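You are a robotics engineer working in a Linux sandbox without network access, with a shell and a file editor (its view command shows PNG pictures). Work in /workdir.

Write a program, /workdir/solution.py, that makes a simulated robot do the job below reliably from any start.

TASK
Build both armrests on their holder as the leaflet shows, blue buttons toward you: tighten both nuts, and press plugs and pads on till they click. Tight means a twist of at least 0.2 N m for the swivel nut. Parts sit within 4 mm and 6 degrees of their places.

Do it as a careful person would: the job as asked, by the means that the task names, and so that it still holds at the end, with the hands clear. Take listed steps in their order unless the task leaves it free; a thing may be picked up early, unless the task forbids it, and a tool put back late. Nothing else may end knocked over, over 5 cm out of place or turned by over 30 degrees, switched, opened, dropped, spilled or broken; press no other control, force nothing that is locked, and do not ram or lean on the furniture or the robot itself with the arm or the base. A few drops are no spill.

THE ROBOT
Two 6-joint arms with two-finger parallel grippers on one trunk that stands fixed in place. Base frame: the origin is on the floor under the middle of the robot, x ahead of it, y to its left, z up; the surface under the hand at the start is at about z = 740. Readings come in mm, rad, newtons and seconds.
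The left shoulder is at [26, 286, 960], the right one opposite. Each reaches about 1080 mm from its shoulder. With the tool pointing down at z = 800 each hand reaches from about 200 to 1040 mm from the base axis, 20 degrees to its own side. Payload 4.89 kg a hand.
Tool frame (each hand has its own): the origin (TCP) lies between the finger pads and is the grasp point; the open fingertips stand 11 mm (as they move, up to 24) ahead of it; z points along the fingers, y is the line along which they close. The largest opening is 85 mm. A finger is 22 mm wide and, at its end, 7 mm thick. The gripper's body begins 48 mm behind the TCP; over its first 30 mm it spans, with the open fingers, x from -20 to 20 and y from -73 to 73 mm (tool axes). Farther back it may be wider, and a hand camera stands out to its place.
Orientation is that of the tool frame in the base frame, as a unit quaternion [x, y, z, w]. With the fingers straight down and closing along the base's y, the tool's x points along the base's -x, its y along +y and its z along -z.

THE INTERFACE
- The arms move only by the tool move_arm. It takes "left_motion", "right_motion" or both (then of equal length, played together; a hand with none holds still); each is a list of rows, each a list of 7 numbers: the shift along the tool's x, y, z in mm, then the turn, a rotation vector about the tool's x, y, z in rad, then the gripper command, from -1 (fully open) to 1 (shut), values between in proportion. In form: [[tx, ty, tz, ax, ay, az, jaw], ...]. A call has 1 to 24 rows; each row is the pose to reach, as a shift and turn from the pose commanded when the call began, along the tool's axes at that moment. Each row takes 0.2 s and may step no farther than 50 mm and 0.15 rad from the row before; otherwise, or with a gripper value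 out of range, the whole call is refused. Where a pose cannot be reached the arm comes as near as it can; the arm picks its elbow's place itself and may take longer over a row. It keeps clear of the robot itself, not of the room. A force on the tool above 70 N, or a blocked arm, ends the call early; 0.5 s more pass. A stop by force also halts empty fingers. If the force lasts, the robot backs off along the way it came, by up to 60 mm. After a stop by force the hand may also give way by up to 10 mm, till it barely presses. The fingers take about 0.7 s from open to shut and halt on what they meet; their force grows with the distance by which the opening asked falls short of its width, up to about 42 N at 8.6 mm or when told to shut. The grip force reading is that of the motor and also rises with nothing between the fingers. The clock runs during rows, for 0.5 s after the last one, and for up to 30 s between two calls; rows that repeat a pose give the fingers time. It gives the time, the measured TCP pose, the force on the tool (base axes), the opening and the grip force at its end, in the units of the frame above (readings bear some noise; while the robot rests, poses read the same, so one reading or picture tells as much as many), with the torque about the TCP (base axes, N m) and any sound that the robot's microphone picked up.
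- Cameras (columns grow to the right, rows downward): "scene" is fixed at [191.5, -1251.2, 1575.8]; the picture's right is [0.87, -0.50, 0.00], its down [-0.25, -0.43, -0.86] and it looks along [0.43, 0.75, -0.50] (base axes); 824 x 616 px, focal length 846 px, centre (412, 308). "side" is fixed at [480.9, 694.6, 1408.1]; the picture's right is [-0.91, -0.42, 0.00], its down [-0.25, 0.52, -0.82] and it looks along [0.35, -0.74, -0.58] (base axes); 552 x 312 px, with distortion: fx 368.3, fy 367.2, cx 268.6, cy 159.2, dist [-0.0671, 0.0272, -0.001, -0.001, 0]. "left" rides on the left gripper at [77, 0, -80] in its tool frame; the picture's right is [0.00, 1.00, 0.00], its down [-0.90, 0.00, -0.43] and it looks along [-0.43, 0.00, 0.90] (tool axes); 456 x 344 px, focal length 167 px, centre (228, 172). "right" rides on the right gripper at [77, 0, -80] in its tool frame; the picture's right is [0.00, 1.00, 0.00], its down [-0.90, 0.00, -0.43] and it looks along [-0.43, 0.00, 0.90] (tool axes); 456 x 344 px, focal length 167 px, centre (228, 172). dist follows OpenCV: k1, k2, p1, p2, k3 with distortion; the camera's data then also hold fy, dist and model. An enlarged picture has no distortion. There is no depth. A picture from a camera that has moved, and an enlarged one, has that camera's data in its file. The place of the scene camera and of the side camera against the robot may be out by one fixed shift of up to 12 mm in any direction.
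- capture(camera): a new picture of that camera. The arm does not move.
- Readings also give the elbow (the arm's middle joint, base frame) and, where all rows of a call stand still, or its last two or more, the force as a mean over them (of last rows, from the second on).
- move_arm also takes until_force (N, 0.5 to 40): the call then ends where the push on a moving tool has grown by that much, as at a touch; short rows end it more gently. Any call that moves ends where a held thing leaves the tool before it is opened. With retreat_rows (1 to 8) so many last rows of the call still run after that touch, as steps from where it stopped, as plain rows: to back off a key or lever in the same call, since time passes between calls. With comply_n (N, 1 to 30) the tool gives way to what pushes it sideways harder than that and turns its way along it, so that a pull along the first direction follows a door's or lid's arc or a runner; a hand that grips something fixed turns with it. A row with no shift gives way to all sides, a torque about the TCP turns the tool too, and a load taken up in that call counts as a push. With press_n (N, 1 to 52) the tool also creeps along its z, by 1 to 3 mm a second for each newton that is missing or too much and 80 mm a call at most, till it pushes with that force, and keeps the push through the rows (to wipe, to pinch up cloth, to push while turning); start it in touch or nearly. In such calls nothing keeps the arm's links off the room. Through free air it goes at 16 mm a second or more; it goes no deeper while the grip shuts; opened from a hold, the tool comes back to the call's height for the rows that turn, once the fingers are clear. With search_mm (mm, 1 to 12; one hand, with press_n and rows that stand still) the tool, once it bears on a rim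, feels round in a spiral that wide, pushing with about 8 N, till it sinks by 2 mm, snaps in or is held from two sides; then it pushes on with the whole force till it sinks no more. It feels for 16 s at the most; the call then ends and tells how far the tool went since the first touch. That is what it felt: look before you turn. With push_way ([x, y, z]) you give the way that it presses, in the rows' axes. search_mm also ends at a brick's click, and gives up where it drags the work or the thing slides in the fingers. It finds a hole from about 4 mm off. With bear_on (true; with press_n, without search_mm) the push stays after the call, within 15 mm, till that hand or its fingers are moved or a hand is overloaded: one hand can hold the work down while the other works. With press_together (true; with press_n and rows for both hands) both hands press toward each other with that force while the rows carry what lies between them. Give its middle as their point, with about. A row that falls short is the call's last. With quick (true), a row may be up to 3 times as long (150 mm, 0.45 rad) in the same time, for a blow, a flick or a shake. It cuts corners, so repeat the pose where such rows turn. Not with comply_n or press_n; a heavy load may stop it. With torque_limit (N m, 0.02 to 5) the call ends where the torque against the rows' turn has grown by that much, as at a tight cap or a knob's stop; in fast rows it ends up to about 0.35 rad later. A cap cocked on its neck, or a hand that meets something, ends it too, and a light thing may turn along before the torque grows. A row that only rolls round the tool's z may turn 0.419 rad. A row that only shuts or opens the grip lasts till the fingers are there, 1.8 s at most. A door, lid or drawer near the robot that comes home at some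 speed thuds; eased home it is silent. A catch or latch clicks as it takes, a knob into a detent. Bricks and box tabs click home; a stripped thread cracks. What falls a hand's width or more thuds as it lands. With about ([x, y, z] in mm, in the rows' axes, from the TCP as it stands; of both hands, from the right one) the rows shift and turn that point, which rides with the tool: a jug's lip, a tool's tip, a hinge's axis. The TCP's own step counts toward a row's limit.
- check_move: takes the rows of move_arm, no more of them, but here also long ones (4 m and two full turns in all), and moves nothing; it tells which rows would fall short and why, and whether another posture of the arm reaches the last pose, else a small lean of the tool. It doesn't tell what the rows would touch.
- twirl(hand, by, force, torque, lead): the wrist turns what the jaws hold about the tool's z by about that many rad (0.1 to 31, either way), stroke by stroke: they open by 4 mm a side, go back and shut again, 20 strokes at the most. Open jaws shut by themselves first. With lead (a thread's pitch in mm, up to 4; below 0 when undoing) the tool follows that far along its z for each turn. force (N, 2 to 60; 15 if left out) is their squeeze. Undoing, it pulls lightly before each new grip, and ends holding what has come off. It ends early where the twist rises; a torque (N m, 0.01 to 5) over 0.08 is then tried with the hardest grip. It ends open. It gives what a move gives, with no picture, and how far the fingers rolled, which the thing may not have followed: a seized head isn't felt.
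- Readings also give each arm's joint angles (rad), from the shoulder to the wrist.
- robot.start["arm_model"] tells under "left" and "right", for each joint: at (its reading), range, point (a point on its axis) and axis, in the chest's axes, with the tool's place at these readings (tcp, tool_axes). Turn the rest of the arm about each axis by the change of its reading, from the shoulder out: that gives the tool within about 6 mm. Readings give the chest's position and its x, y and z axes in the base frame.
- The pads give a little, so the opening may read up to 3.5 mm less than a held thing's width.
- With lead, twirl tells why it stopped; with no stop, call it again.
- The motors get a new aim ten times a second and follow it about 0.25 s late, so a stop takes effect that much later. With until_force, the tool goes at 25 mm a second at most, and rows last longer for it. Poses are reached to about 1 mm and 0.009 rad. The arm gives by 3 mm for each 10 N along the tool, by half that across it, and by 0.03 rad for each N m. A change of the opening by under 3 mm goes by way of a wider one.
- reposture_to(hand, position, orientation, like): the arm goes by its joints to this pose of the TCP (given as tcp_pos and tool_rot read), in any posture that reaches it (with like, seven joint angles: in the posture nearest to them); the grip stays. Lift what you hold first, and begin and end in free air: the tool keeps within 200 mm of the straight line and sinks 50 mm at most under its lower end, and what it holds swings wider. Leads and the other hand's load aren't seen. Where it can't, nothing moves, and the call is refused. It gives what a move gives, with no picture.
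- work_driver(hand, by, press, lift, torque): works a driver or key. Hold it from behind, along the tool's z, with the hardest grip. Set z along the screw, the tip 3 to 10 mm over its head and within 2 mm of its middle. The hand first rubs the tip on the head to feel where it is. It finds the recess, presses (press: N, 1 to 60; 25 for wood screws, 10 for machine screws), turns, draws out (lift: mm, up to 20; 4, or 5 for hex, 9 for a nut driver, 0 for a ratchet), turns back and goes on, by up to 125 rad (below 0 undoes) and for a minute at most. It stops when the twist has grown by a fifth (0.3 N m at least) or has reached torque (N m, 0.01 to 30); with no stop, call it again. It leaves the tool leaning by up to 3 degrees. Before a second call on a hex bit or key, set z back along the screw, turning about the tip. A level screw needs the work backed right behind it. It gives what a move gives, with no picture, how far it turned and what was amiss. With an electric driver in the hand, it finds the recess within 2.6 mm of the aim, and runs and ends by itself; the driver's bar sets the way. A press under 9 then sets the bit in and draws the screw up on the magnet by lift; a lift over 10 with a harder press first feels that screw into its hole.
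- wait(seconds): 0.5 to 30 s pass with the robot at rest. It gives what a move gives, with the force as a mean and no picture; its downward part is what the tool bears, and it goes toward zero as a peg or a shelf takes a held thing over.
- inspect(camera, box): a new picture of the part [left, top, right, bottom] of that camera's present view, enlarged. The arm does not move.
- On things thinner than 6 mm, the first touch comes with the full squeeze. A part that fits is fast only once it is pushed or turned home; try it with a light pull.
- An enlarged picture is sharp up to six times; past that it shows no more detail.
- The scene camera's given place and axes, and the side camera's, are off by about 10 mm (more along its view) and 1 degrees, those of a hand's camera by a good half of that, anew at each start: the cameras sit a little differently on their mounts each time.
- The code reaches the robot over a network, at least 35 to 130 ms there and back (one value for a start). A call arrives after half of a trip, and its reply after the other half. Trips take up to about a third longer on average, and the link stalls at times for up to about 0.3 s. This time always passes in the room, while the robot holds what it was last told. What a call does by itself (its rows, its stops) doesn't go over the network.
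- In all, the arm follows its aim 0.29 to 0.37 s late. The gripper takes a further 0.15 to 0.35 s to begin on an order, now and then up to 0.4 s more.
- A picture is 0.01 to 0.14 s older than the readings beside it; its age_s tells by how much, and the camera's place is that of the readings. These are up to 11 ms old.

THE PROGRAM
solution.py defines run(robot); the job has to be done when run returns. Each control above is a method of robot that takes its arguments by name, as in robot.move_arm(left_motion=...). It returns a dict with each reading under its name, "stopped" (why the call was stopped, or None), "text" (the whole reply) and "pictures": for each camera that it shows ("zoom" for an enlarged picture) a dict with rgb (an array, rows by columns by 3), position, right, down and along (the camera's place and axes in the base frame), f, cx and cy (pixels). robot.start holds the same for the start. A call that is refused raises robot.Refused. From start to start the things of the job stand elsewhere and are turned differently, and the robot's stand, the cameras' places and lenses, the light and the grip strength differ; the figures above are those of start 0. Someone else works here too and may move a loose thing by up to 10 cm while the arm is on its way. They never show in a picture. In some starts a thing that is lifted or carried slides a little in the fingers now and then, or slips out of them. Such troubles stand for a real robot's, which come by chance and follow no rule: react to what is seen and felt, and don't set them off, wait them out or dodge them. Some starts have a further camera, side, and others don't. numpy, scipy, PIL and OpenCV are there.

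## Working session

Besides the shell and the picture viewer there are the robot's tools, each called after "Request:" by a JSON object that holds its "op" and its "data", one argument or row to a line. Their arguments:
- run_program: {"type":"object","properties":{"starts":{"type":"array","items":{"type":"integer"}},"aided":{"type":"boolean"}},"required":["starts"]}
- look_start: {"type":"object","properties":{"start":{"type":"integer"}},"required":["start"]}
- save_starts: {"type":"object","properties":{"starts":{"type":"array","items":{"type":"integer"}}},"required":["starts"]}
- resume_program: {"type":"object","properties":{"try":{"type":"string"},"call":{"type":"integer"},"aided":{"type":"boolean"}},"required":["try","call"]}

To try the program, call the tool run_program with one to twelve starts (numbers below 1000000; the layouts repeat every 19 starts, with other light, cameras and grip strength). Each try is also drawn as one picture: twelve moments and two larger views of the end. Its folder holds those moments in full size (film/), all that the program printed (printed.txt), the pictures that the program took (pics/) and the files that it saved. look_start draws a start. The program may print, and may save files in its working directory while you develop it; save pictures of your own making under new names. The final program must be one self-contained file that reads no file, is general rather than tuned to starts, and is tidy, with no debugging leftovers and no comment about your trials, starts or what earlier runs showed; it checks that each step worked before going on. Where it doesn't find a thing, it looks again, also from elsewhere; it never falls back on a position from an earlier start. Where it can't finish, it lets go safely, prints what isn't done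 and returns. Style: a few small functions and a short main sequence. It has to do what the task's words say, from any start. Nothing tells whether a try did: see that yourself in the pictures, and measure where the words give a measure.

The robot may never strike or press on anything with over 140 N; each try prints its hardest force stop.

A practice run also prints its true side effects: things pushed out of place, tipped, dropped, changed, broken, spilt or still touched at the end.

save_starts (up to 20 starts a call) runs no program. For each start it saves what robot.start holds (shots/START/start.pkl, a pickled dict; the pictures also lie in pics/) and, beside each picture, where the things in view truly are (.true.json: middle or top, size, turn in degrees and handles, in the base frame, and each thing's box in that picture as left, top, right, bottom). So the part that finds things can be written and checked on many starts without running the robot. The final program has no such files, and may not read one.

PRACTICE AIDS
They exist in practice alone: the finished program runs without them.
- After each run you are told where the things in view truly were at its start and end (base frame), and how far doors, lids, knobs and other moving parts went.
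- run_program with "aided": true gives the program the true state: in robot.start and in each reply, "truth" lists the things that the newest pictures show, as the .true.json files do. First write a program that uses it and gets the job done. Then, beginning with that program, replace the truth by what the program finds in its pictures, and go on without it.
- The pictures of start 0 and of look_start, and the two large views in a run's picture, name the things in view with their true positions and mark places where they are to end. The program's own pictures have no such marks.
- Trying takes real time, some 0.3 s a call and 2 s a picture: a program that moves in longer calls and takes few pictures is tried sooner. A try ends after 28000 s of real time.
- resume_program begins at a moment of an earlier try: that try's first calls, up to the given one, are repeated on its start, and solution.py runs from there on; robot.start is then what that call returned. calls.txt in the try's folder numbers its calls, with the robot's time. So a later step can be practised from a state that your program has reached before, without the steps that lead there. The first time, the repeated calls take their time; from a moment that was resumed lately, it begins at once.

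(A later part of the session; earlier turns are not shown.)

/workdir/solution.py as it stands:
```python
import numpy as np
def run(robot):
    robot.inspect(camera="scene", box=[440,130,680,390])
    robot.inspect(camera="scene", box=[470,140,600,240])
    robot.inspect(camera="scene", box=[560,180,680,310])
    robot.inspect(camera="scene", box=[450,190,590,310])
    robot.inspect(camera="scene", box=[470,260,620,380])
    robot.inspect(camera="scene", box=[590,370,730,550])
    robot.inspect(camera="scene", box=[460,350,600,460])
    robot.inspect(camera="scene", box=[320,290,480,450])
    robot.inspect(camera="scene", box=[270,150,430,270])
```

View /workdir/pics/all_scene.png

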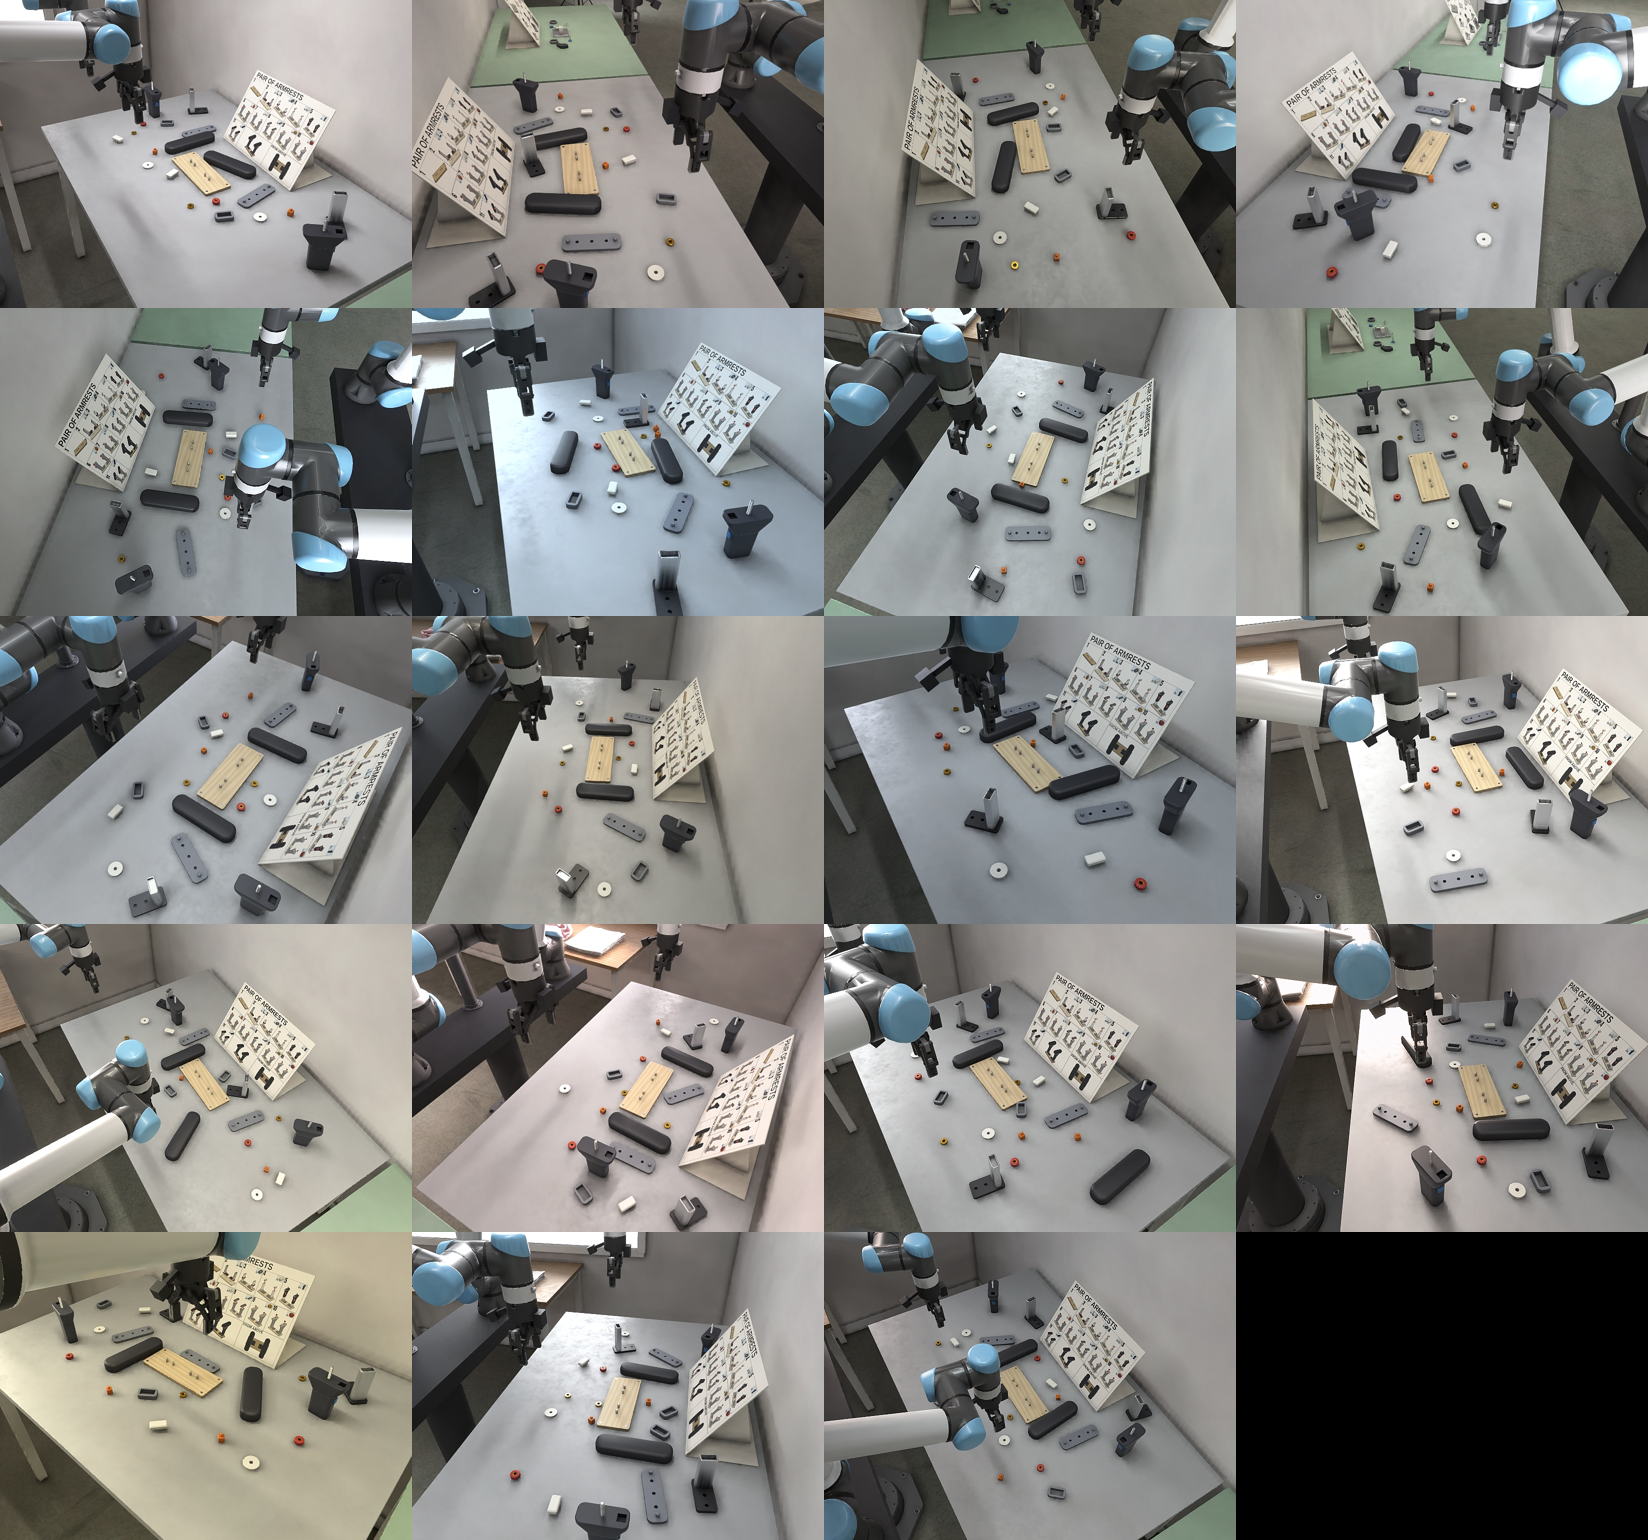

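```bash
cd /workdir; python3 - <<'EOF'
import json,glob,pickle,numpy as np
from collections import defaultdict
D=defaultdict(list)
for i in range(19):
    T={}
    for f in glob.glob(f'/workdir/shots/{i}/pics/*.true.json'):
        for t in json.load(open(f))['things']:
            T[(t['name'],tuple(t['centre']))]=t
    s=pickle.load(open(f'/workdir/shots/{i}/start.pkl','rb'))
    print(i, s['left_tcp_pos'], s['right_tcp_pos'], set(t['foot_top_z'][0] for t in T.values()), s['arm_model']['left']['point'][0], s['chest axes'][0])
    for k in sorted(T):
        x,y,z=k[1]
        D[k[0]].append((i,x,y,round(np.hypot(x-60,y-420)),round(np.hypot(x-60,y+420)),T[k]['yaw']))
for k,v in D.items():
    print(k)
    print('  ',' '.join(f"{a[0]}:({a[1]:.0f},{a[2]:.0f}|{min(a[3],a[4])}{'L' if a[3]<a[4] else 'R'})" for a in v))
EOF
```

```text
0 [536.7, 161.7, 1072.1] [539.9, -254.6, 1080.1] {740.0} [60.0, 420.0, 0.0] [1.0, -0.0004, 0.0]
1 [598.0, 325.2, 1037.7] [583.6, -268.8, 1070.2] {740.0} [60.0, 420.0, 0.0] [1.0, -0.0004, 0.0]
2 [549.7, 109.7, 988.7] [517.1, -347.0, 1066.4] {740.0} [60.0, 420.0, 0.0] [1.0, 0.0, 0.0]
3 [553.1, 257.2, 1026.5] [688.2, -267.0, 1047.8] {740.0} [60.0, 420.0, 0.0] [1.0, -0.0004, 0.0]
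4 [553.6, 282.0, 1033.1] [519.6, -210.4, 1021.7] {740.0} [60.0, 420.0, 0.0] [1.0, -0.0004, 0.0]
5 [525.9, 194.4, 1077.7] [493.6, -265.4, 1066.9] {740.0} [60.0, 420.0, 0.0] [1.0, 0.0, 0.0]
6 [526.6, 191.9, 1086.6] [641.9, -229.0, 1060.1] {740.0} [60.0, 420.0, 0.0] [1.0, -0.0004, 0.0]
7 [616.0, 341.5, 1054.5] [678.9, -293.7, 985.0] {740.0} [60.0, 420.0, 0.0] [1.0, -0.0004, 0.0]
8 [676.1, 193.5, 1031.1] [541.2, -261.7, 1022.7] {740.0} [60.0, 420.0, 0.0] [1.0, -0.0004, 0.0]
9 [651.3, 215.3, 994.8] [607.0, -307.4, 1069.2] {740.0} [60.0, 420.0, 0.0] [1.0, -0.0004, 0.0]
10 [656.5, 322.2, 1003.1] [544.4, -134.1, 1069.5] {740.0} [60.0, 420.0, 0.0] [1.0, -0.0004, 0.0]
11 [533.8, 171.0, 1017.9] [560.4, -339.8, 1027.3] {740.0} [60.0, 420.0, 0.0] [1.0, 0.0, 0.0]
12 [610.1, 471.3, 1034.4] [537.6, -158.3, 1019.9] {740.0} [60.0, 420.0, 0.0] [1.0, -0.0004, 0.0]
13 [684.0, 319.9, 1009.1] [584.3, -251.4, 1092.9] {740.0} [60.0, 420.0, 0.0] [1.0, -0.0004, 0.0]
14 [526.2, 377.1, 1058.8] [548.4, -115.6, 1083.3] {740.0} [60.0, 420.0, 0.0] [1.0, -0.0004, 0.0]
15 [572.8, 240.2, 1057.0] [598.8, -220.8, 1034.5] {740.0} [60.0, 420.0, 0.0] [1.0, -0.0004, 0.0]
16 [535.2, 345.0, 1025.8] [673.8, -225.8, 1043.6] {740.0} [60.0, 420.0, 0.0] [1.0, -0.0004, 0.0]
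17 [663.3, 268.1, 1033.3] [528.5, -187.3, 983.2] {740.0} [60.0, 420.0, 0.0] [1.0, -0.0004, 0.0]
18 [552.6, 92.8, 1038.5] [548.6, -327.7, 984.0] {740.0} [60.0, 420.0, 0.0] [1.0, 0.0, 0.0]
armrest column
   0:(1006,-614|966R) 0:(1041,284|990L) 1:(939,-45|956R) 1:(1027,386|968L) 2:(545,158|551L) 2:(1008,-478|950R) 3:(777,-197|751R) 3:(1063,382|1004L) 4:(775,-556|728R) 4:(949,285|899L) 5:(691,-592|654R) 5:(901,107|897L) 6:(767,-509|713R) 6:(997,347|940L) 7:(932,-301|880R) 7:(970,482|912L) 8:(789,-518|736R) 8:(918,297|867L) 9:(718,-613|686R) 9:(993,281|943L) 10:(536,-102|572R) 10:(899,117|892L) 11:(829,323|775L) 11:(937,-367|879R) 12:(938,496|881L) 12:(951,-118|941R) 13:(853,316|800L) 13:(1080,-350|1022R) 14:(582,-295|537R) 14:(861,414|801L) 15:(781,420|721L) 15:(1022,-387|963R) 16:(1024,216|985L) 16:(1058,-504|1002R) 17:(697,280|652L) 17:(1017,-369|958R) 18:(994,157|970L) 18:(1096,-453|1037R)
armrest sleeve
   0:(854,348|797L) 0:(856,-697|843R) 1:(852,440|792L) 1:(957,-419|897R) 2:(648,-628|624R) 2:(975,290|924L) 3:(901,380|842L) 3:(1069,-417|1009R) 4:(690,-415|630R) 4:(823,474|765L) 5:(855,371|797L) 5:(900,-531|847R) 6:(614,-316|564R) 6:(877,481|819L) 7:(657,443|597L) 7:(900,-427|840R) 8:(760,482|703L) 8:(1011,-373|952R) 9:(841,438|781L) 9:(1015,-484|957R) 10:(892,486|835L) 10:(918,-362|860R) 11:(1033,-438|973R) 11:(1139,291|1087L) 12:(932,372|873L) 12:(1031,-431|971R) 13:(810,-363|752R) 13:(989,349|932L) 14:(999,431|939L) 14:(1105,-337|1048R) 15:(598,-413|538R) 15:(1025,361|967L) 16:(680,366|622L) 16:(922,-467|863R) 17:(810,-542|760R) 17:(1027,257|981L) 18:(876,314|823L) 18:(949,-546|898R)
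brass spacer
   0:(682,-310|632R) 0:(710,231|677L) 1:(596,319|545L) 1:(675,-222|646R) 2:(647,-387|588R) 2:(864,276|817L) 3:(576,-223|552R) 3:(576,181|569L) 4:(616,60|662L) 4:(909,405|849L) 5:(891,10|927L) 5:(1018,-308|965R) 6:(553,-6|644R) 6:(891,-77|899R) 7:(808,-216|775R) 7:(1022,297|970L) 8:(649,-169|640R) 8:(829,-48|854R) 9:(596,-147|602R) 9:(825,-106|827R) 10:(530,131|552L) 10:(693,448|634L) 11:(761,157|749L) 11:(766,-128|764R) 12:(678,395|619L) 12:(1020,-309|966R) 13:(737,-71|762R) 13:(925,-124|914R) 14:(539,-95|579R) 14:(861,-2|904R) 15:(651,-99|673R) 15:(919,-59|932R) 16:(725,-137|723R) 16:(1021,-360|963R) 17:(569,-62|622R) 17:(681,-86|705R) 18:(569,239|540L) 18:(662,-231|631R)
glide plug
   0:(630,201|611L) 1:(632,-17|700R) 2:(789,109|793L) 3:(805,415|745L) 4:(886,79|894L) 5:(762,311|710L) 6:(534,72|588L) 7:(528,246|499L) 8:(614,55|663L) 9:(604,-66|649R) 10:(1028,307|975L) 11:(928,440|868L) 12:(866,323|812L) 13:(733,309|682L) 14:(875,124|867L) 15:(936,327|881L) 16:(976,310|923L) 17:(566,137|580L) 18:(631,202|611L)
guide collar
   0:(744,-409|684R) 0:(864,235|825L) 1:(562,174|559L) 1:(616,-328|564R) 2:(644,-231|614R) 2:(663,1|734L) 3:(608,-398|548R) 3:(712,34|758L) 4:(490,144|511L) 4:(597,-49|653R) 5:(582,-241|552R) 5:(601,253|566L) 6:(596,217|573L) 6:(1019,-416|959R) 7:(642,-57|686R) 7:(754,-467|696R) 8:(541,78|590L) 8:(542,-281|502R) 9:(633,160|629L) 9:(911,-576|865R) 10:(795,474|737L) 10:(908,-1|946R) 11:(574,-279|533R) 11:(999,361|941L) 12:(710,29|759L) 12:(947,-26|971R) 13:(662,-15|726R) 13:(812,-444|752R) 14:(600,77|640L) 14:(803,-121|801R) 15:(759,197|734L) 15:(862,-419|802R) 16:(657,-61|697R) 16:(905,476|847L) 17:(891,-178|866R) 17:(909,-86|912R) 18:(469,-34|562R) 18:(657,-562|614R)
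swivel disc
   0:(661,-26|719R) 0:(839,-464|780R) 1:(657,398|597L) 1:(838,-394|778R) 2:(604,-491|549R) 2:(896,188|868L) 3:(584,311|535L) 3:(826,-417|766R) 4:(589,202|572L) 4:(1027,-314|973R) 5:(688,-308|638R) 5:(776,178|756L) 6:(574,336|521L) 6:(1013,-224|973R) 7:(554,-297|509R) 7:(722,281|676L) 8:(661,-504|607R) 8:(900,-74|908R) 9:(604,275|563L) 9:(810,-633|780R) 10:(499,-250|471R) 10:(663,304|614L) 11:(643,144|645L) 11:(653,-412|593R) 12:(763,-508|708R) 12:(798,450|739L) 13:(540,-161|545R) 13:(889,500|833L) 14:(607,350|551L) 14:(666,-144|666R) 15:(743,87|760L) 15:(799,-433|739R) 16:(656,-428|596R) 16:(780,336|725L) 17:(544,-157|551R) 17:(676,406|616L) 18:(598,-306|550R) 18:(698,234|665L)
swivel latch
   0:(719,41|760L) 0:(929,-498|872R) 1:(712,-3|774R) 1:(830,-497|774R) 2:(567,-402|507R) 2:(746,275|701L) 3:(761,-351|704R) 3:(791,129|787L) 4:(479,-254|451R) 4:(673,-47|718R) 5:(937,-7|969R) 5:(949,34|969L) 6:(747,-148|739R) 6:(795,-452|736R) 7:(600,22|671L) 7:(848,490|791L) 8:(610,298|563L) 8:(620,-33|681R) 9:(563,-309|515R) 9:(778,143|770L) 10:(574,238|545L) 10:(813,103|817L) 11:(663,-112|677R) 11:(922,-125|911R) 12:(780,61|805L) 12:(846,-454|787R) 13:(673,361|616L) 13:(714,-180|697R) 14:(747,-212|718R) 14:(889,-309|836R) 15:(716,-143|712R) 15:(970,46|984L) 16:(592,31|659L) 16:(665,-329|612R) 17:(681,-172|669R) 17:(840,-51|863R) 18:(521,-424|461R) 18:(864,-246|823R)
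swivel nut
   0:(773,281|726L) 1:(920,342|864L) 2:(517,248|488L) 3:(914,512|859L) 4:(586,139|596L) 5:(718,-6|777R) 6:(732,477|674L) 7:(879,123|871L) 8:(587,153|591L) 9:(879,-15|914R) 10:(576,316|526L) 11:(712,-35|757R) 12:(602,168|598L) 13:(718,115|725L) 14:(570,219|548L) 15:(641,5|714L) 16:(612,268|573L) 17:(649,112|665L) 18:(893,-39|916R)
swivel plate
   0:(895,-370|836R) 0:(948,107|942L) 1:(793,285|745L) 1:(942,-290|892R) 2:(846,-444|786R) 2:(1027,101|1018L) 3:(922,-289|872R) 3:(953,259|907L) 4:(704,354|647L) 4:(756,-286|709R) 5:(833,-372|774R) 5:(939,198|907L) 6:(811,304|760L) 6:(827,-316|774R) 7:(728,-242|691R) 7:(852,333|797L) 8:(753,277|708L) 8:(804,-364|746R) 9:(859,-428|799R) 9:(911,170|887L) 10:(811,-243|772R) 10:(890,312|837L) 11:(640,-492|584R) 11:(982,241|939L) 12:(902,-250|859R) 12:(953,239|911L) 13:(874,-283|825R) 13:(925,29|949L) 14:(905,311|852L) 14:(916,-221|879R) 15:(521,-146|536R) 15:(898,231|859L) 16:(839,220|804L) 16:(877,-65|891R) 17:(868,245|827L) 17:(897,-392|837R) 18:(794,130|789L) 18:(839,-426|779R)
```

```bash
cd /workdir; python3 -c "
from PIL import Image
W,H=456,344
im=Image.new('RGB',(W*4,H*3))
for i in range(6):
    im.paste(Image.open(f'shots/{i}/pics/000_left.png'),((2*i%4)*W,(2*i//4)*H))
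    im.paste(Image.open(f'shots/{i}/pics/000_right.png'),(((2*i+1)%4)*W,(2*i//4)*H))
im.save('pics/all_hand.png')
"
```

```text
(no output)
```

View /workdir/pics/all_hand.png

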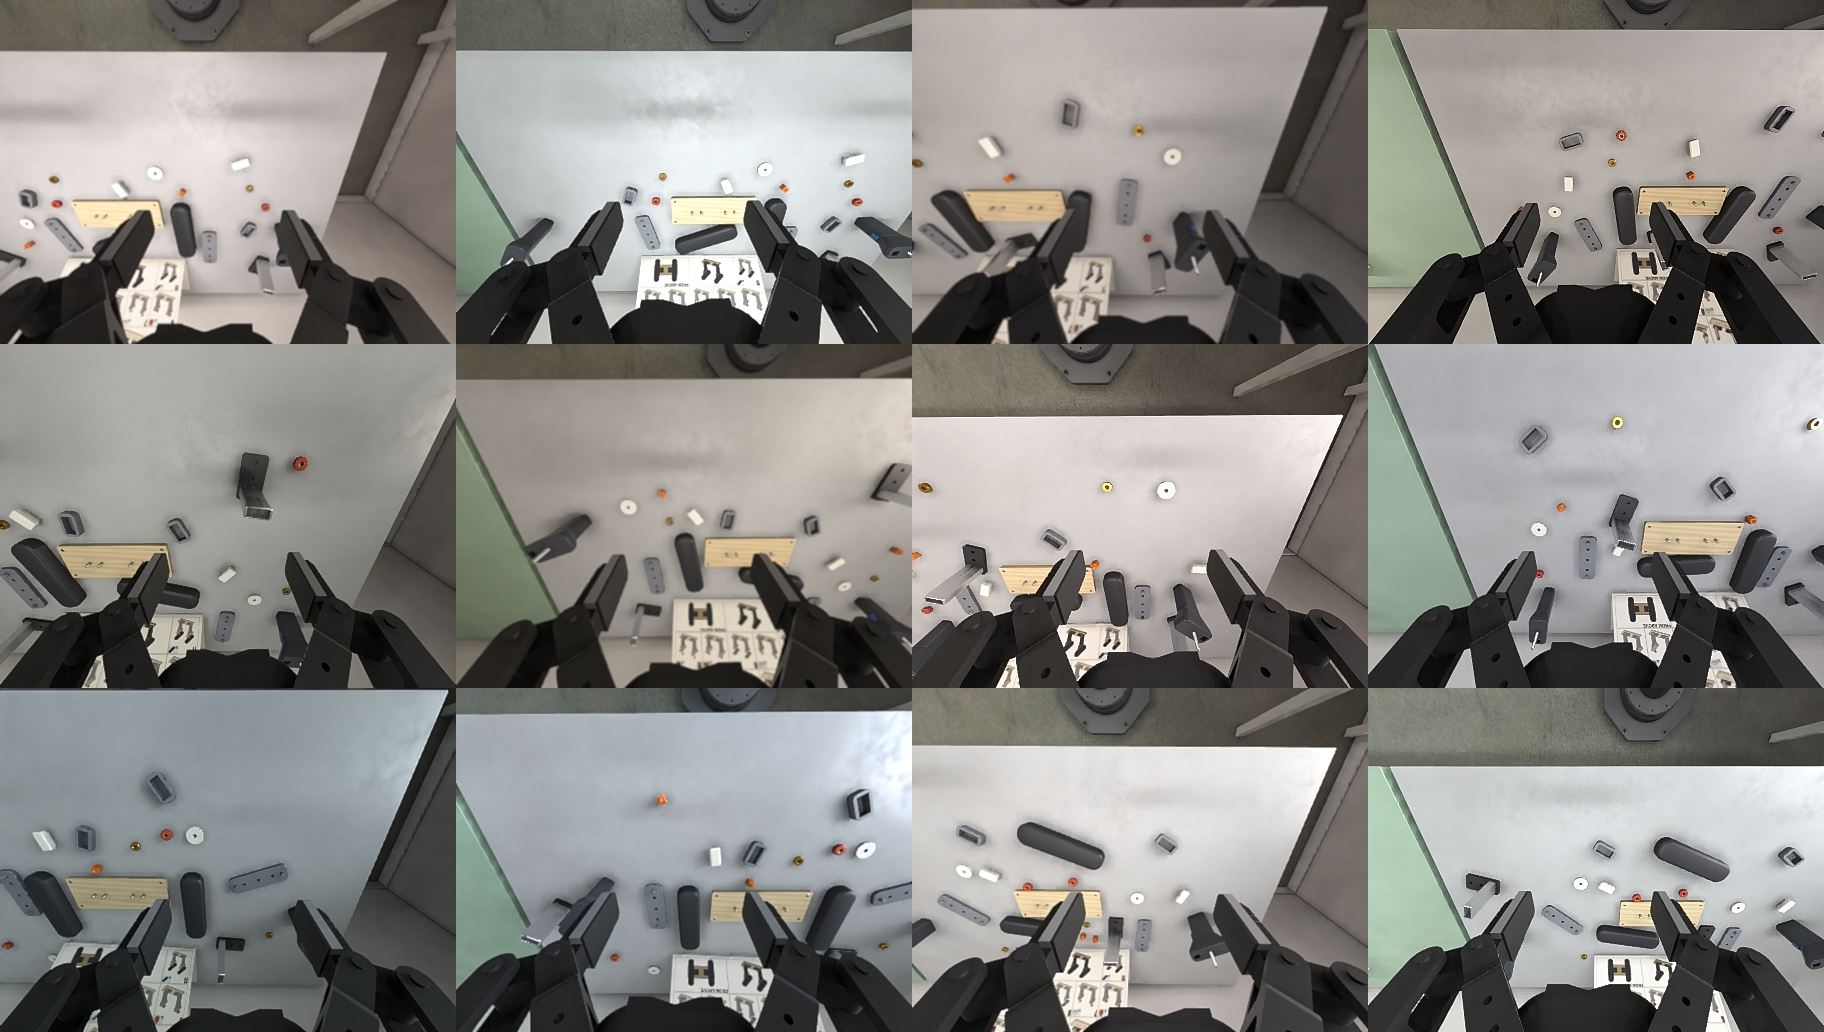

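```bash
cd /workdir; mkdir -p dev; cat > dev/base0.py <<'EOF'
import time, pickle
import numpy as np
from scipy.spatial.transform import Rotation as Rot
class Arm:
    def __init__(s, robot, hand):
        s.robot, s.hand = robot, hand
        s.take(robot.start); s.jaw=-1
    def take(s, r):
        s.r=r
        s.p=np.array(r[s.hand+'_tcp_pos']); s.R=Rot.from_quat(r[s.hand+'_tool_rot']).as_matrix()
        return r
    def rows(s,p,R,jaw,step=45):
        d=s.R.T@(np.array(p)-s.p); w=Rot.from_matrix(s.R.T@R).as_rotvec()
        n=int(max(1,np.ceil(np.linalg.norm(d)/step),np.ceil(np.linalg.norm(w)/0.14)))
        return [[*(d*k/n),*(w*k/n),jaw] for k in range(1,n+1)]
    def go(s,p,R=None,jaw=None,step=45,**kw):
        if R is None: R=s.R
        if jaw is not None: s.jaw=jaw
        while True:
            rows=s.rows(p,R,s.jaw,step)
            r=s.take(s.robot.move_arm(**{s.hand+'_motion':[[float(v) for v in x] for x in rows[:24]]},**kw))
            if len(rows)<=24 or r['stopped']: return r
def down(yaw,tilt=0):
    return (Rot.from_euler('z',yaw,degrees=True)*Rot.from_euler('y',180-tilt,degrees=True)).as_matrix()
EOF
cat dev/base0.py > solution.py; cat >> solution.py <<'EOF'
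def run(robot):
    print([t['name'] for t in robot.start.get('truth',[])])
    a=Arm(robot,'right')
    def T(f,*x,**k):
        t=time.time(); r=f(*x,**k); print('  real',round(time.time()-t,2), list(r['pictures']), r['stopped']); return r
    r=T(a.go,[760,-130,920],down(0)); print(r['text']); print([(t['name'],t['centre']) for t in r.get('truth',[])])
    r=T(robot.capture,camera='right'); print(r['text']);print([(t['name'],t['centre']) for t in r.get('truth',[])])
    r=T(robot.inspect,camera='right',box=[114,86,342,258]); print(r['text']);print([(t['name'],t['centre']) for t in r.get('truth',[])])
    print({k:v for k,v in r['pictures']['zoom'].items() if k!='rgb'}, r['pictures']['zoom']['rgb'].shape)
    r=T(robot.inspect,camera='right',box=[0,0,456,344])
    print({k:v for k,v in r['pictures']['zoom'].items() if k!='rgb'}, r['pictures']['zoom']['rgb'].shape)
    r=T(robot.inspect,camera='right',box=[200,150,276,207])
    print({k:v for k,v in r['pictures']['zoom'].items() if k!='rgb'}, r['pictures']['zoom']['rgb'].shape)
    for p in ([760,-130,920],[760,-130,920],[760,-135,920],[760,-135.5,920],[760.5,-135.5,920],[700,-400,900]):
        r=T(a.go,p,down(0)); print(p,r['right_tcp_pos'],r['right_tool_rot'],r['t'])
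    r=T(robot.wait,seconds=1); print(r['text'])
    for x in (950,980,1000,1030):
        r=robot.check_move(right_motion=[[-(x-a.p[0]),-20,130,0,0,0,-1]]); print(x,r['text'])
EOF
```

```text
(no output)
```

Request:
{"op": "run_program", "data": {
  "starts": [0],
  "aided": true
}}

```text
start 0: the program ran to its end; ended at 11 s after 16 calls; force stops 0; side effects: none; picture: runs/003_start0/film.png
truly, at the start (base frame, mm): armrest column middle [1041.0, 284.0, 796.0], turned 158.0 degrees; guide collar middle [864.0, 235.0, 748.0], turned 62.0 degrees; armrest sleeve middle [854.0, 348.0, 821.0], turned 2.0 degrees; swivel latch middle [719.0, 41.0, 753.0], turned 51.0 degrees; swivel disc middle [661.0, -26.0, 744.0], turned 126.0 degrees; swivel plate middle [948.0, 107.0, 749.0], turned -91.0 degrees; brass spacer middle [710.0, 231.0, 744.0], turned -167.0 degrees; armrest column middle [1006.0, -614.0, 796.0], turned 54.0 degrees; guide collar middle [744.0, -409.0, 748.0], turned 68.0 degrees; armrest sleeve middle [856.0, -697.0, 821.0], turned 54.0 degrees; swivel latch middle [929.0, -498.0, 753.0], turned 110.0 degrees; swivel disc middle [839.0, -464.0, 744.0], turned -144.0 degrees; swivel plate middle [895.0, -370.0, 749.0], turned 103.0 degrees; brass spacer middle [682.0, -310.0, 744.0], turned 3.0 degrees; glide plug middle [630.0, 201.0, 750.0], turned -161.0 degrees; swivel nut middle [773.0, 281.0, 747.0], turned -164.0 degrees
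truly, at the end (base frame, mm): armrest column middle [1041.0, 284.0, 796.0], turned 158.0 degrees; guide collar middle [864.0, 235.0, 748.0], turned 62.0 degrees; armrest sleeve middle [854.0, 348.0, 821.0], turned 2.0 degrees; swivel latch middle [719.0, 41.0, 753.0], turned 51.0 degrees; swivel disc middle [661.0, -26.0, 744.0], turned 126.0 degrees; swivel plate middle [948.0, 107.0, 749.0], turned -91.0 degrees; brass spacer middle [710.0, 231.0, 744.0], turned -167.0 degrees; armrest column middle [1006.0, -614.0, 796.0], turned 54.0 degrees; guide collar middle [744.0, -409.0, 748.0], turned 68.0 degrees; armrest sleeve middle [856.0, -697.0, 821.0], turned 54.0 degrees; swivel latch middle [929.0, -498.0, 753.0], turned 110.0 degrees; swivel disc middle [839.0, -464.0, 744.0], turned -144.0 degrees; swivel plate middle [895.0, -370.0, 749.0], turned 103.0 degrees; brass spacer middle [682.0, -310.0, 744.0], turned 3.0 degrees; glide plug middle [630.0, 201.0, 750.0], turned -161.0 degrees; swivel nut middle [773.0, 281.0, 747.0], turned -164.0 degrees
f': 334.2, 'cx': 228.0, 'cy': 172.0, 'age_s': 0.035} (344, 456, 3)
  real 1.22 ['zoom'] None
{'position': array([ 681.4, -129.5, 1000. ]), 'right': array([1.1e-03, 1.0e+00, 1.0e-04]), 'down': array([ 0.9024, -0.001 ,  0.4309]), 'along': array([ 4.309e-01, -3.000e-04, -9.024e-01]), 'f': 167.1, 'cx': 228.0, 'cy': 172.0, 'age_s': 0.025} (344, 456, 3)
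  real 1.09 ['zoom'] None
{'position': array([ 681.4, -129.5, 1000.1]), 'right': array([1.1e-03, 1.0e+00, 4.0e-04]), 'down': array([ 0.9022, -0.0011,  0.4314]), 'along': array([ 4.314e-01, -1.000e-04, -9.022e-01]), 'f': 1002.6, 'cx': 168.0, 'cy': 133.0, 'age_s': 0.024} (344, 456, 3)
  real 1.1 [] None
[760, -130, 920] [761.5, -131.1, 919.5] [0.0, 1.0, 0.0, 0.0] 3.4
  real 1.41 [] None
[760, -130, 920] [760.0, -129.2, 920.2] [0.001, 1.0, 0.0, 0.0] 4.2
  real 1.47 [] None
[760, -135, 920] [759.6, -134.7, 919.4] [0.0, 1.0, 0.0, 0.0] 5.1
  real 2.17 [] None
[760, -135.5, 920] [759.9, -136.2, 920.3] [0.0, 1.0, 0.0, 0.0] 6.0
  real 1.28 [] None
[760.5, -135.5, 920] [761.0, -134.5, 919.7] [0.0, 1.0, 0.0, 0.0] 6.9
  real 2.76 [] None
[700, -400, 900] [699.6, -401.7, 898.8] [0.0, 1.0, 0.002, 0.001] 8.9
  real 2.08 [] None
t: 10.5
left_tcp_pos: [536.8, 161.9, 1072.2]
left_tool_rot: [0.001, 1.0, 0.0, 0.0]
left_ft_force: [-0.8, -0.4, -0.8]
left_mean force: [0.0, -0.06, -0.23]
left_ft_torque: [-0.01, -0.02, -0.02]
left_grip_width: 85.5
left_finger_force: 0.0
left_joint angles: [0.246, 0.093, 0.0, 1.655, 1.747, 1.571, 0.246]
left_elbow: [99.2, 405.8, 1381.2]
right_tcp_pos: [700.0, -402.1, 898.7]
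right_tool_rot: [0.001, 1.0, 0.0, 0.0]
right_ft_force: [0.5, -0.6, 0.6]
right_mean force: [-0.04, -0.13, -0.09]
right_ft_torque: [0.02, -0.04, 0.01]
right_grip_width: 85.0
right_finger_force: 0.0
right_joint angles: [-0.183, 0.461, 0.0, 1.646, 2.107, 1.571, -0.182]
right_elbow: [250.1, -445.9, 1340.8]
chest position: [0.1, 0.2, 959.9]
chest axes: [[1.0, 0.0, 0.0], [0.0, 1.0, 0.0], [0.0, 0.0, 1.0]]
950 every row is in reach
980 every row is in reach
1000 right hand would fall short: row 1 (row 1: joint 3 at its end (1 is at the shoulder); short by 18.0 mm and 0.0 rad; no clear posture reaches the last pose from here; it does with the tool turned by [0.367, -0.367, 0.0] rad about the base axes)
1030 right hand would fall short: row 1 (row 1: joint 3 at its end (1 is at the shoulder); short by 51.0 mm and 0.0 rad; no clear posture reaches the last pose from here; it does with the tool turned by [0.0, -0.524, 0.0] rad about the base axes)
```

Request:
{"op": "save_starts", "data": {
  "starts": [19,20,30,38]
}}

```text
shots/19: start.pkl, pics/000_scene.true.json, pics/000_right.true.json, pics/000_left.true.json, pics/000_side.true.json
shots/20: start.pkl, pics/000_scene.true.json, pics/000_right.true.json, pics/000_left.true.json, pics/000_side.true.json
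shots/30: start.pkl, pics/000_scene.true.json, pics/000_right.true.json, pics/000_left.true.json, pics/000_side.true.json
shots/38: start.pkl, pics/000_scene.true.json, pics/000_right.true.json, pics/000_left.true.json, pics/000_side.true.json
```

```bash
cd /workdir; head -c 7000 runs/003_start0/printed.txt; ls runs/003_start0/pics; python3 - <<'EOF'
import json,glob,pickle,numpy as np
for i in (0,19,38,1,20,11,30):
    T={}
    for f in glob.glob(f'/workdir/shots/{i}/pics/*.true.json'):
        for t in json.load(open(f))['things']:
            T[(t['name'],tuple(t['centre']))]=t
    s=pickle.load(open(f'/workdir/shots/{i}/start.pkl','rb'))
    print(i,list(s['pictures']),s['pictures']['scene']['position'],s['left_tcp_pos'],[(k[1],T[k]['yaw']) for k in sorted(T)][:4])
EOF
```

```text
['armrest column', 'guide collar', 'armrest sleeve', 'swivel latch', 'swivel disc', 'swivel plate', 'brass spacer', 'armrest column', 'guide collar', 'armrest sleeve', 'swivel latch', 'swivel disc', 'swivel plate', 'brass spacer', 'glide plug', 'swivel nut']
  real 3.2 [] None
t: 2.1
left_tcp_pos: [536.5, 161.6, 1072.2]
left_tool_rot: [0.0, 1.0, 0.0, 0.0]
left_ft_force: [-0.9, 1.0, -0.6]
left_ft_torque: [-0.02, -0.02, -0.01]
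left_grip_width: 85.5
left_finger_force: 0.0
left_joint angles: [0.248, 0.093, 0.0, 1.655, 1.747, 1.571, 0.246]
left_elbow: [99.2, 405.8, 1381.2]
right_tcp_pos: [758.1, -129.4, 921.3]
right_tool_rot: [0.0, 1.0, -0.001, -0.002]
right_ft_force: [-0.3, -0.6, -0.3]
right_ft_torque: [0.0, -0.02, 0.01]
right_grip_width: 85.0
right_finger_force: 0.0
right_joint angles: [0.216, 0.698, 0.0, 1.19, 1.883, 1.573, 0.218]
right_elbow: [324.6, -356.9, 1284.9]
right joints allow a turn about the tool's z of: [2.793, -3.142]
chest position: [-0.0, 0.2, 959.9]
chest axes: [[1.0, 0.0001, 0.0002], [-0.0001, 1.0, 0.0], [-0.0002, 0.0, 1.0]]
[('armrest column', [1041.0, 284.0, 796.0]), ('guide collar', [864.0, 235.0, 748.0]), ('armrest sleeve', [854.0, 348.0, 821.0]), ('swivel latch', [719.0, 41.0, 753.0]), ('swivel disc', [661.0, -26.0, 744.0]), ('swivel plate', [948.0, 107.0, 749.0]), ('brass spacer', [710.0, 231.0, 744.0]), ('armrest column', [1006.0, -614.0, 796.0]), ('guide collar', [744.0, -409.0, 748.0]), ('armrest sleeve', [856.0, -697.0, 821.0]), ('swivel latch', [929.0, -498.0, 753.0]), ('swivel disc', [839.0, -464.0, 744.0]), ('swivel plate', [895.0, -370.0, 749.0]), ('brass spacer', [682.0, -310.0, 744.0]), ('glide plug', [630.0, 201.0, 750.0]), ('swivel nut', [773.0, 281.0, 747.0])]
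  real 1.35 ['right'] None
taken
[('armrest column', [1041.0, 284.0, 796.0]), ('guide collar', [864.0, 235.0, 748.0]), ('armrest sleeve', [854.0, 348.0, 821.0]), ('swivel latch', [719.0, 41.0, 753.0]), ('swivel disc', [661.0, -26.0, 744.0]), ('swivel plate', [948.0, 107.0, 749.0]), ('brass spacer', [710.0, 231.0, 744.0]), ('armrest column', [1006.0, -614.0, 796.0]), ('guide collar', [744.0, -409.0, 748.0]), ('armrest sleeve', [856.0, -697.0, 821.0]), ('swivel latch', [929.0, -498.0, 753.0]), ('swivel disc', [839.0, -464.0, 744.0]), ('swivel plate', [895.0, -370.0, 749.0]), ('brass spacer', [682.0, -310.0, 744.0]), ('glide plug', [630.0, 201.0, 750.0]), ('swivel nut', [773.0, 281.0, 747.0])]
  real 1.24 ['zoom'] None
2.00 times; it has an f, cx and cy of its own
[('armrest column', [1041.0, 284.0, 796.0]), ('guide collar', [864.0, 235.0, 748.0]), ('armrest sleeve', [854.0, 348.0, 821.0]), ('swivel latch', [719.0, 41.0, 753.0]), ('swivel disc', [661.0, -26.0, 744.0]), ('swivel plate', [948.0, 107.0, 749.0]), ('brass spacer', [710.0, 231.0, 744.0]), ('armrest column', [1006.0, -614.0, 796.0]), ('guide collar', [744.0, -409.0, 748.0]), ('armrest sleeve', [856.0, -697.0, 821.0]), ('swivel latch', [929.0, -498.0, 753.0]), ('swivel disc', [839.0, -464.0, 744.0]), ('swivel plate', [895.0, -370.0, 749.0]), ('brass spacer', [682.0, -310.0, 744.0]), ('glide plug', [630.0, 201.0, 750.0]), ('swivel nut', [773.0, 281.0, 747.0])]
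{'position': array([ 681.6, -129.5,  999.5]), 'right': array([ 1.1e-03,  1.0e+00, -4.0e-04]), 'down': array([ 9.030e-01, -8.000e-04,  4.298e-01]), 'along': array([ 4.298e-01, -8.000e-04, -9.030e-01]), 'f': 334.2, 'cx': 228.0, 'cy': 172.0, 'age_s': 0.035} (344, 456, 3)
  real 1.22 ['zoom'] None
{'position': array([ 681.4, -129.5, 1000. ]), 'right': array([1.1e-03, 1.0e+00, 1.0e-04]), 'down': array([ 0.9024, -0.001 ,  0.4309]), 'along': array([ 4.309e-01, -3.000e-04, -9.024e-01]), 'f': 167.1, 'cx': 228.0, 'cy': 172.0, 'age_s': 0.025} (344, 456, 3)
  real 1.09 ['zoom'] None
{'position': array([ 681.4, -129.5, 1000.1]), 'right': array([1.1e-03, 1.0e+00, 4.0e-04]), 'down': array([ 0.9022, -0.0011,  0.4314]), 'along': array([ 4.314e-01, -1.000e-04, -9.022e-01]), 'f': 1002.6, 'cx': 168.0, 'cy': 133.0, 'age_s': 0.024} (344, 456, 3)
  real 1.1 [] None
[760, -130, 920] [761.5, -131.1, 919.5] [0.0, 1.0, 0.0, 0.0] 3.4
  real 1.41 [] None
[760, -130, 920] [760.0, -129.2, 920.2] [0.001, 1.0, 0.0, 0.0] 4.2
  real 1.47 [] None
[760, -135, 920] [759.6, -134.7, 919.4] [0.0, 1.0, 0.0, 0.0] 5.1
  real 2.17 [] None
[760, -135.5, 920] [759.9, -136.2, 920.3] [0.0, 1.0, 0.0, 0.0] 6.0
  real 1.28 [] None
[760.5, -135.5, 920] [761.0, -134.5, 919.7] [0.0, 1.0, 0.0, 0.0] 6.9
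  real 2.76 [] None
[700, -400, 900] [699.6, -401.7, 898.8] [0.0, 1.0, 0.002, 0.001] 8.9
  real 2.08 [] None
t: 10.5
left_tcp_pos: [536.8, 161.9, 1072.2]
left_tool_rot: [0.001, 1.0, 0.0, 0.0]
left_ft_force: [-0.8, -0.4, -0.8]
left_mean force: [0.0, -0.06, -0.23]
left_ft_torque: [-0.01, -0.02, -0.02]
left_grip_width: 85.5
left_finger_force: 0.0
left_joint angles: [0.246, 0.093, 0.0, 1.655, 1.747, 1.571, 0.246]
left_elbow: [99.2, 405.8, 1381.2]
right_tcp_pos: [700.0, -402.1, 898.7]
right_tool_rot: [0.001, 1.0, 0.0, 0.0]
right_ft_force: [0.5, -0.6, 0.6]
right_mean force: [-0.04, -0.13, -0.09]
right_ft_torque: [0.02, -0.04, 0.01]
right_grip_width: 85.0
right_finger_force: 0.0
right_joint angles: [-0.183, 0.461, 0.0, 1.646, 2.107, 1.571, -0.182]
right_elbow: [250.1, -445.9, 1340.8]
chest position: [0.1, 0.2, 959.9]
chest axes: [[1.0, 0.0, 0.0], [0.0, 1.0, 0.0], [0.0, 0.0, 1.0]]
950 every row is in reach
980 every row is in reach
1000 right hand would fall short: row 1 (row 1: joint 3 at its end (1 is at the shoulder); short by 18.0 mm and 0.0 rad; no clear posture reaches the last pose from here; it does with the tool turned by [0.367, -0.367, 0.0] rad about the base axes)
1030 right hand would fall short: row 1 (row 1: joint 3 at its end (1 is at the shoulder); short by 51.0 mm and 0.0 rad; no clear posture reaches the last pose from here; it does with the tool turned by [0.0, -0.524, 0.0] rad about the base axes)
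000_left.json
000_left.png
000_right.json
000_right.png
000_scene.json
000_scene.png
000_side.json
000_side.png
002_right.json
002_right.png
003_zoom.json
003_zoom.png
004_zoom.json
004_zoom.png
005_zoom.json
005_zoom.png
0 ['scene', 'right', 'left', 'side'] [  191.5 -1251.2  1575.8] [536.7, 161.7, 1072.1] [((1006.0, -614.0, 796.0), 54.0), ((1041.0, 284.0, 796.0), 158.0), ((854.0, 348.0, 821.0), 2.0), ((856.0, -697.0, 821.0), 54.0)]
19 ['scene', 'right', 'left', 'side'] [ 371.  -980.9 1434.4] [577.4, 164.0, 1067.3] [((1006.0, -613.0, 796.0), 54.0), ((1041.0, 284.0, 796.0), 158.0), ((854.0, 348.0, 821.0), 2.0), ((856.0, -696.0, 821.0), 54.0)]
38 ['scene', 'right', 'left', 'side'] [  441.1 -1021.3  1416. ] [546.3, 126.2, 1075.8] [((1006.0, -613.0, 796.0), 54.0), ((1041.0, 284.0, 796.0), 158.0), ((854.0, 348.0, 821.0), 2.0), ((856.0, -696.0, 821.0), 54.0)]
1 ['scene', 'right', 'left', 'side'] [ 829.5  830.3 1442.3] [598.0, 325.2, 1037.7] [((939.0, -45.0, 796.0), -73.0), ((1027.0, 386.0, 796.0), -153.0), ((852.0, 440.0, 821.0), -114.0), ((957.0, -419.0, 821.0), 53.0)]
20 ['scene', 'right', 'left', 'side'] [ 358.8 -807.9 1399.7] [602.9, 343.7, 988.0] [((939.0, -45.0, 796.0), -73.0), ((1027.0, 386.0, 796.0), -153.0), ((852.0, 440.0, 821.0), -114.0), ((957.0, -419.0, 821.0), 53.0)]
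11 ['scene', 'right', 'left', 'side'] [  419.  -1136.   1650.4] [533.8, 171.0, 1017.9] [((829.0, 323.0, 796.0), 21.0), ((937.0, -367.0, 796.0), -112.0), ((1033.0, -438.0, 821.0), 20.0), ((1139.0, 291.0, 821.0), 2.0)]
30 ['scene', 'right', 'left', 'side'] [ 380.4 -821.8 1440.5] [656.3, 283.1, 1020.3] [((829.0, 323.0, 796.0), 21.0), ((937.0, -368.0, 796.0), -112.0), ((1033.0, -438.0, 821.0), 20.0), ((1139.0, 291.0, 821.0), 2.0)]
```

View /workdir/runs/003_start0/film.png

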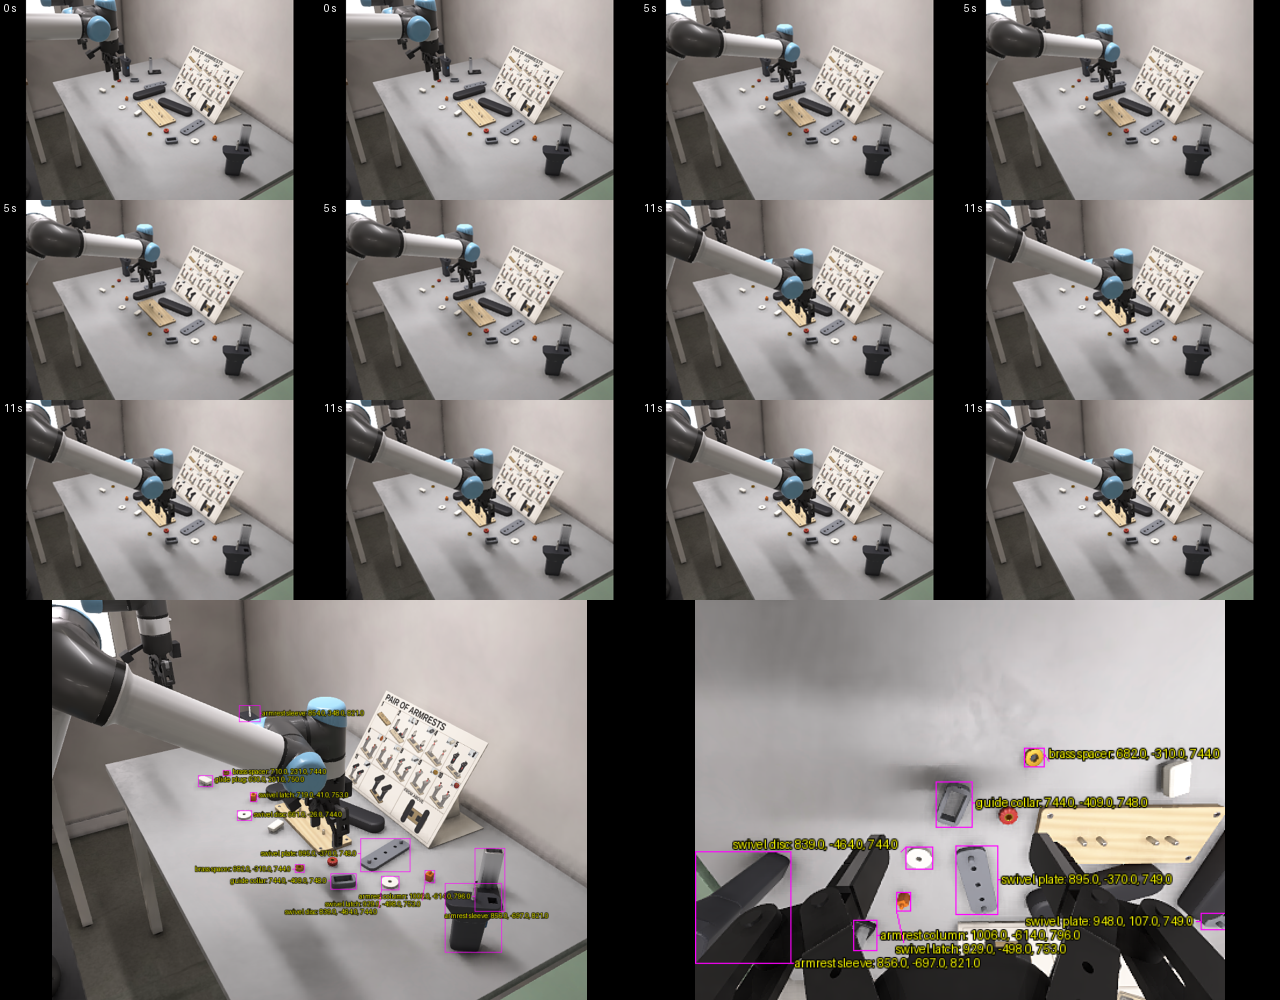

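```bash
cd /workdir; python3 -c "
from PIL import Image
W,H=456,344
im=Image.new('RGB',(W*2,H*2))
for i,f in enumerate(['002_right','003_zoom','004_zoom','005_zoom']):
    im.paste(Image.open(f'runs/003_start0/pics/{f}.png'),((i%2)*W,(i//2)*H))
im.resize((W*3,H*3),Image.LANCZOS).save('pics/a.png')
"
```

```text
(no output)
```

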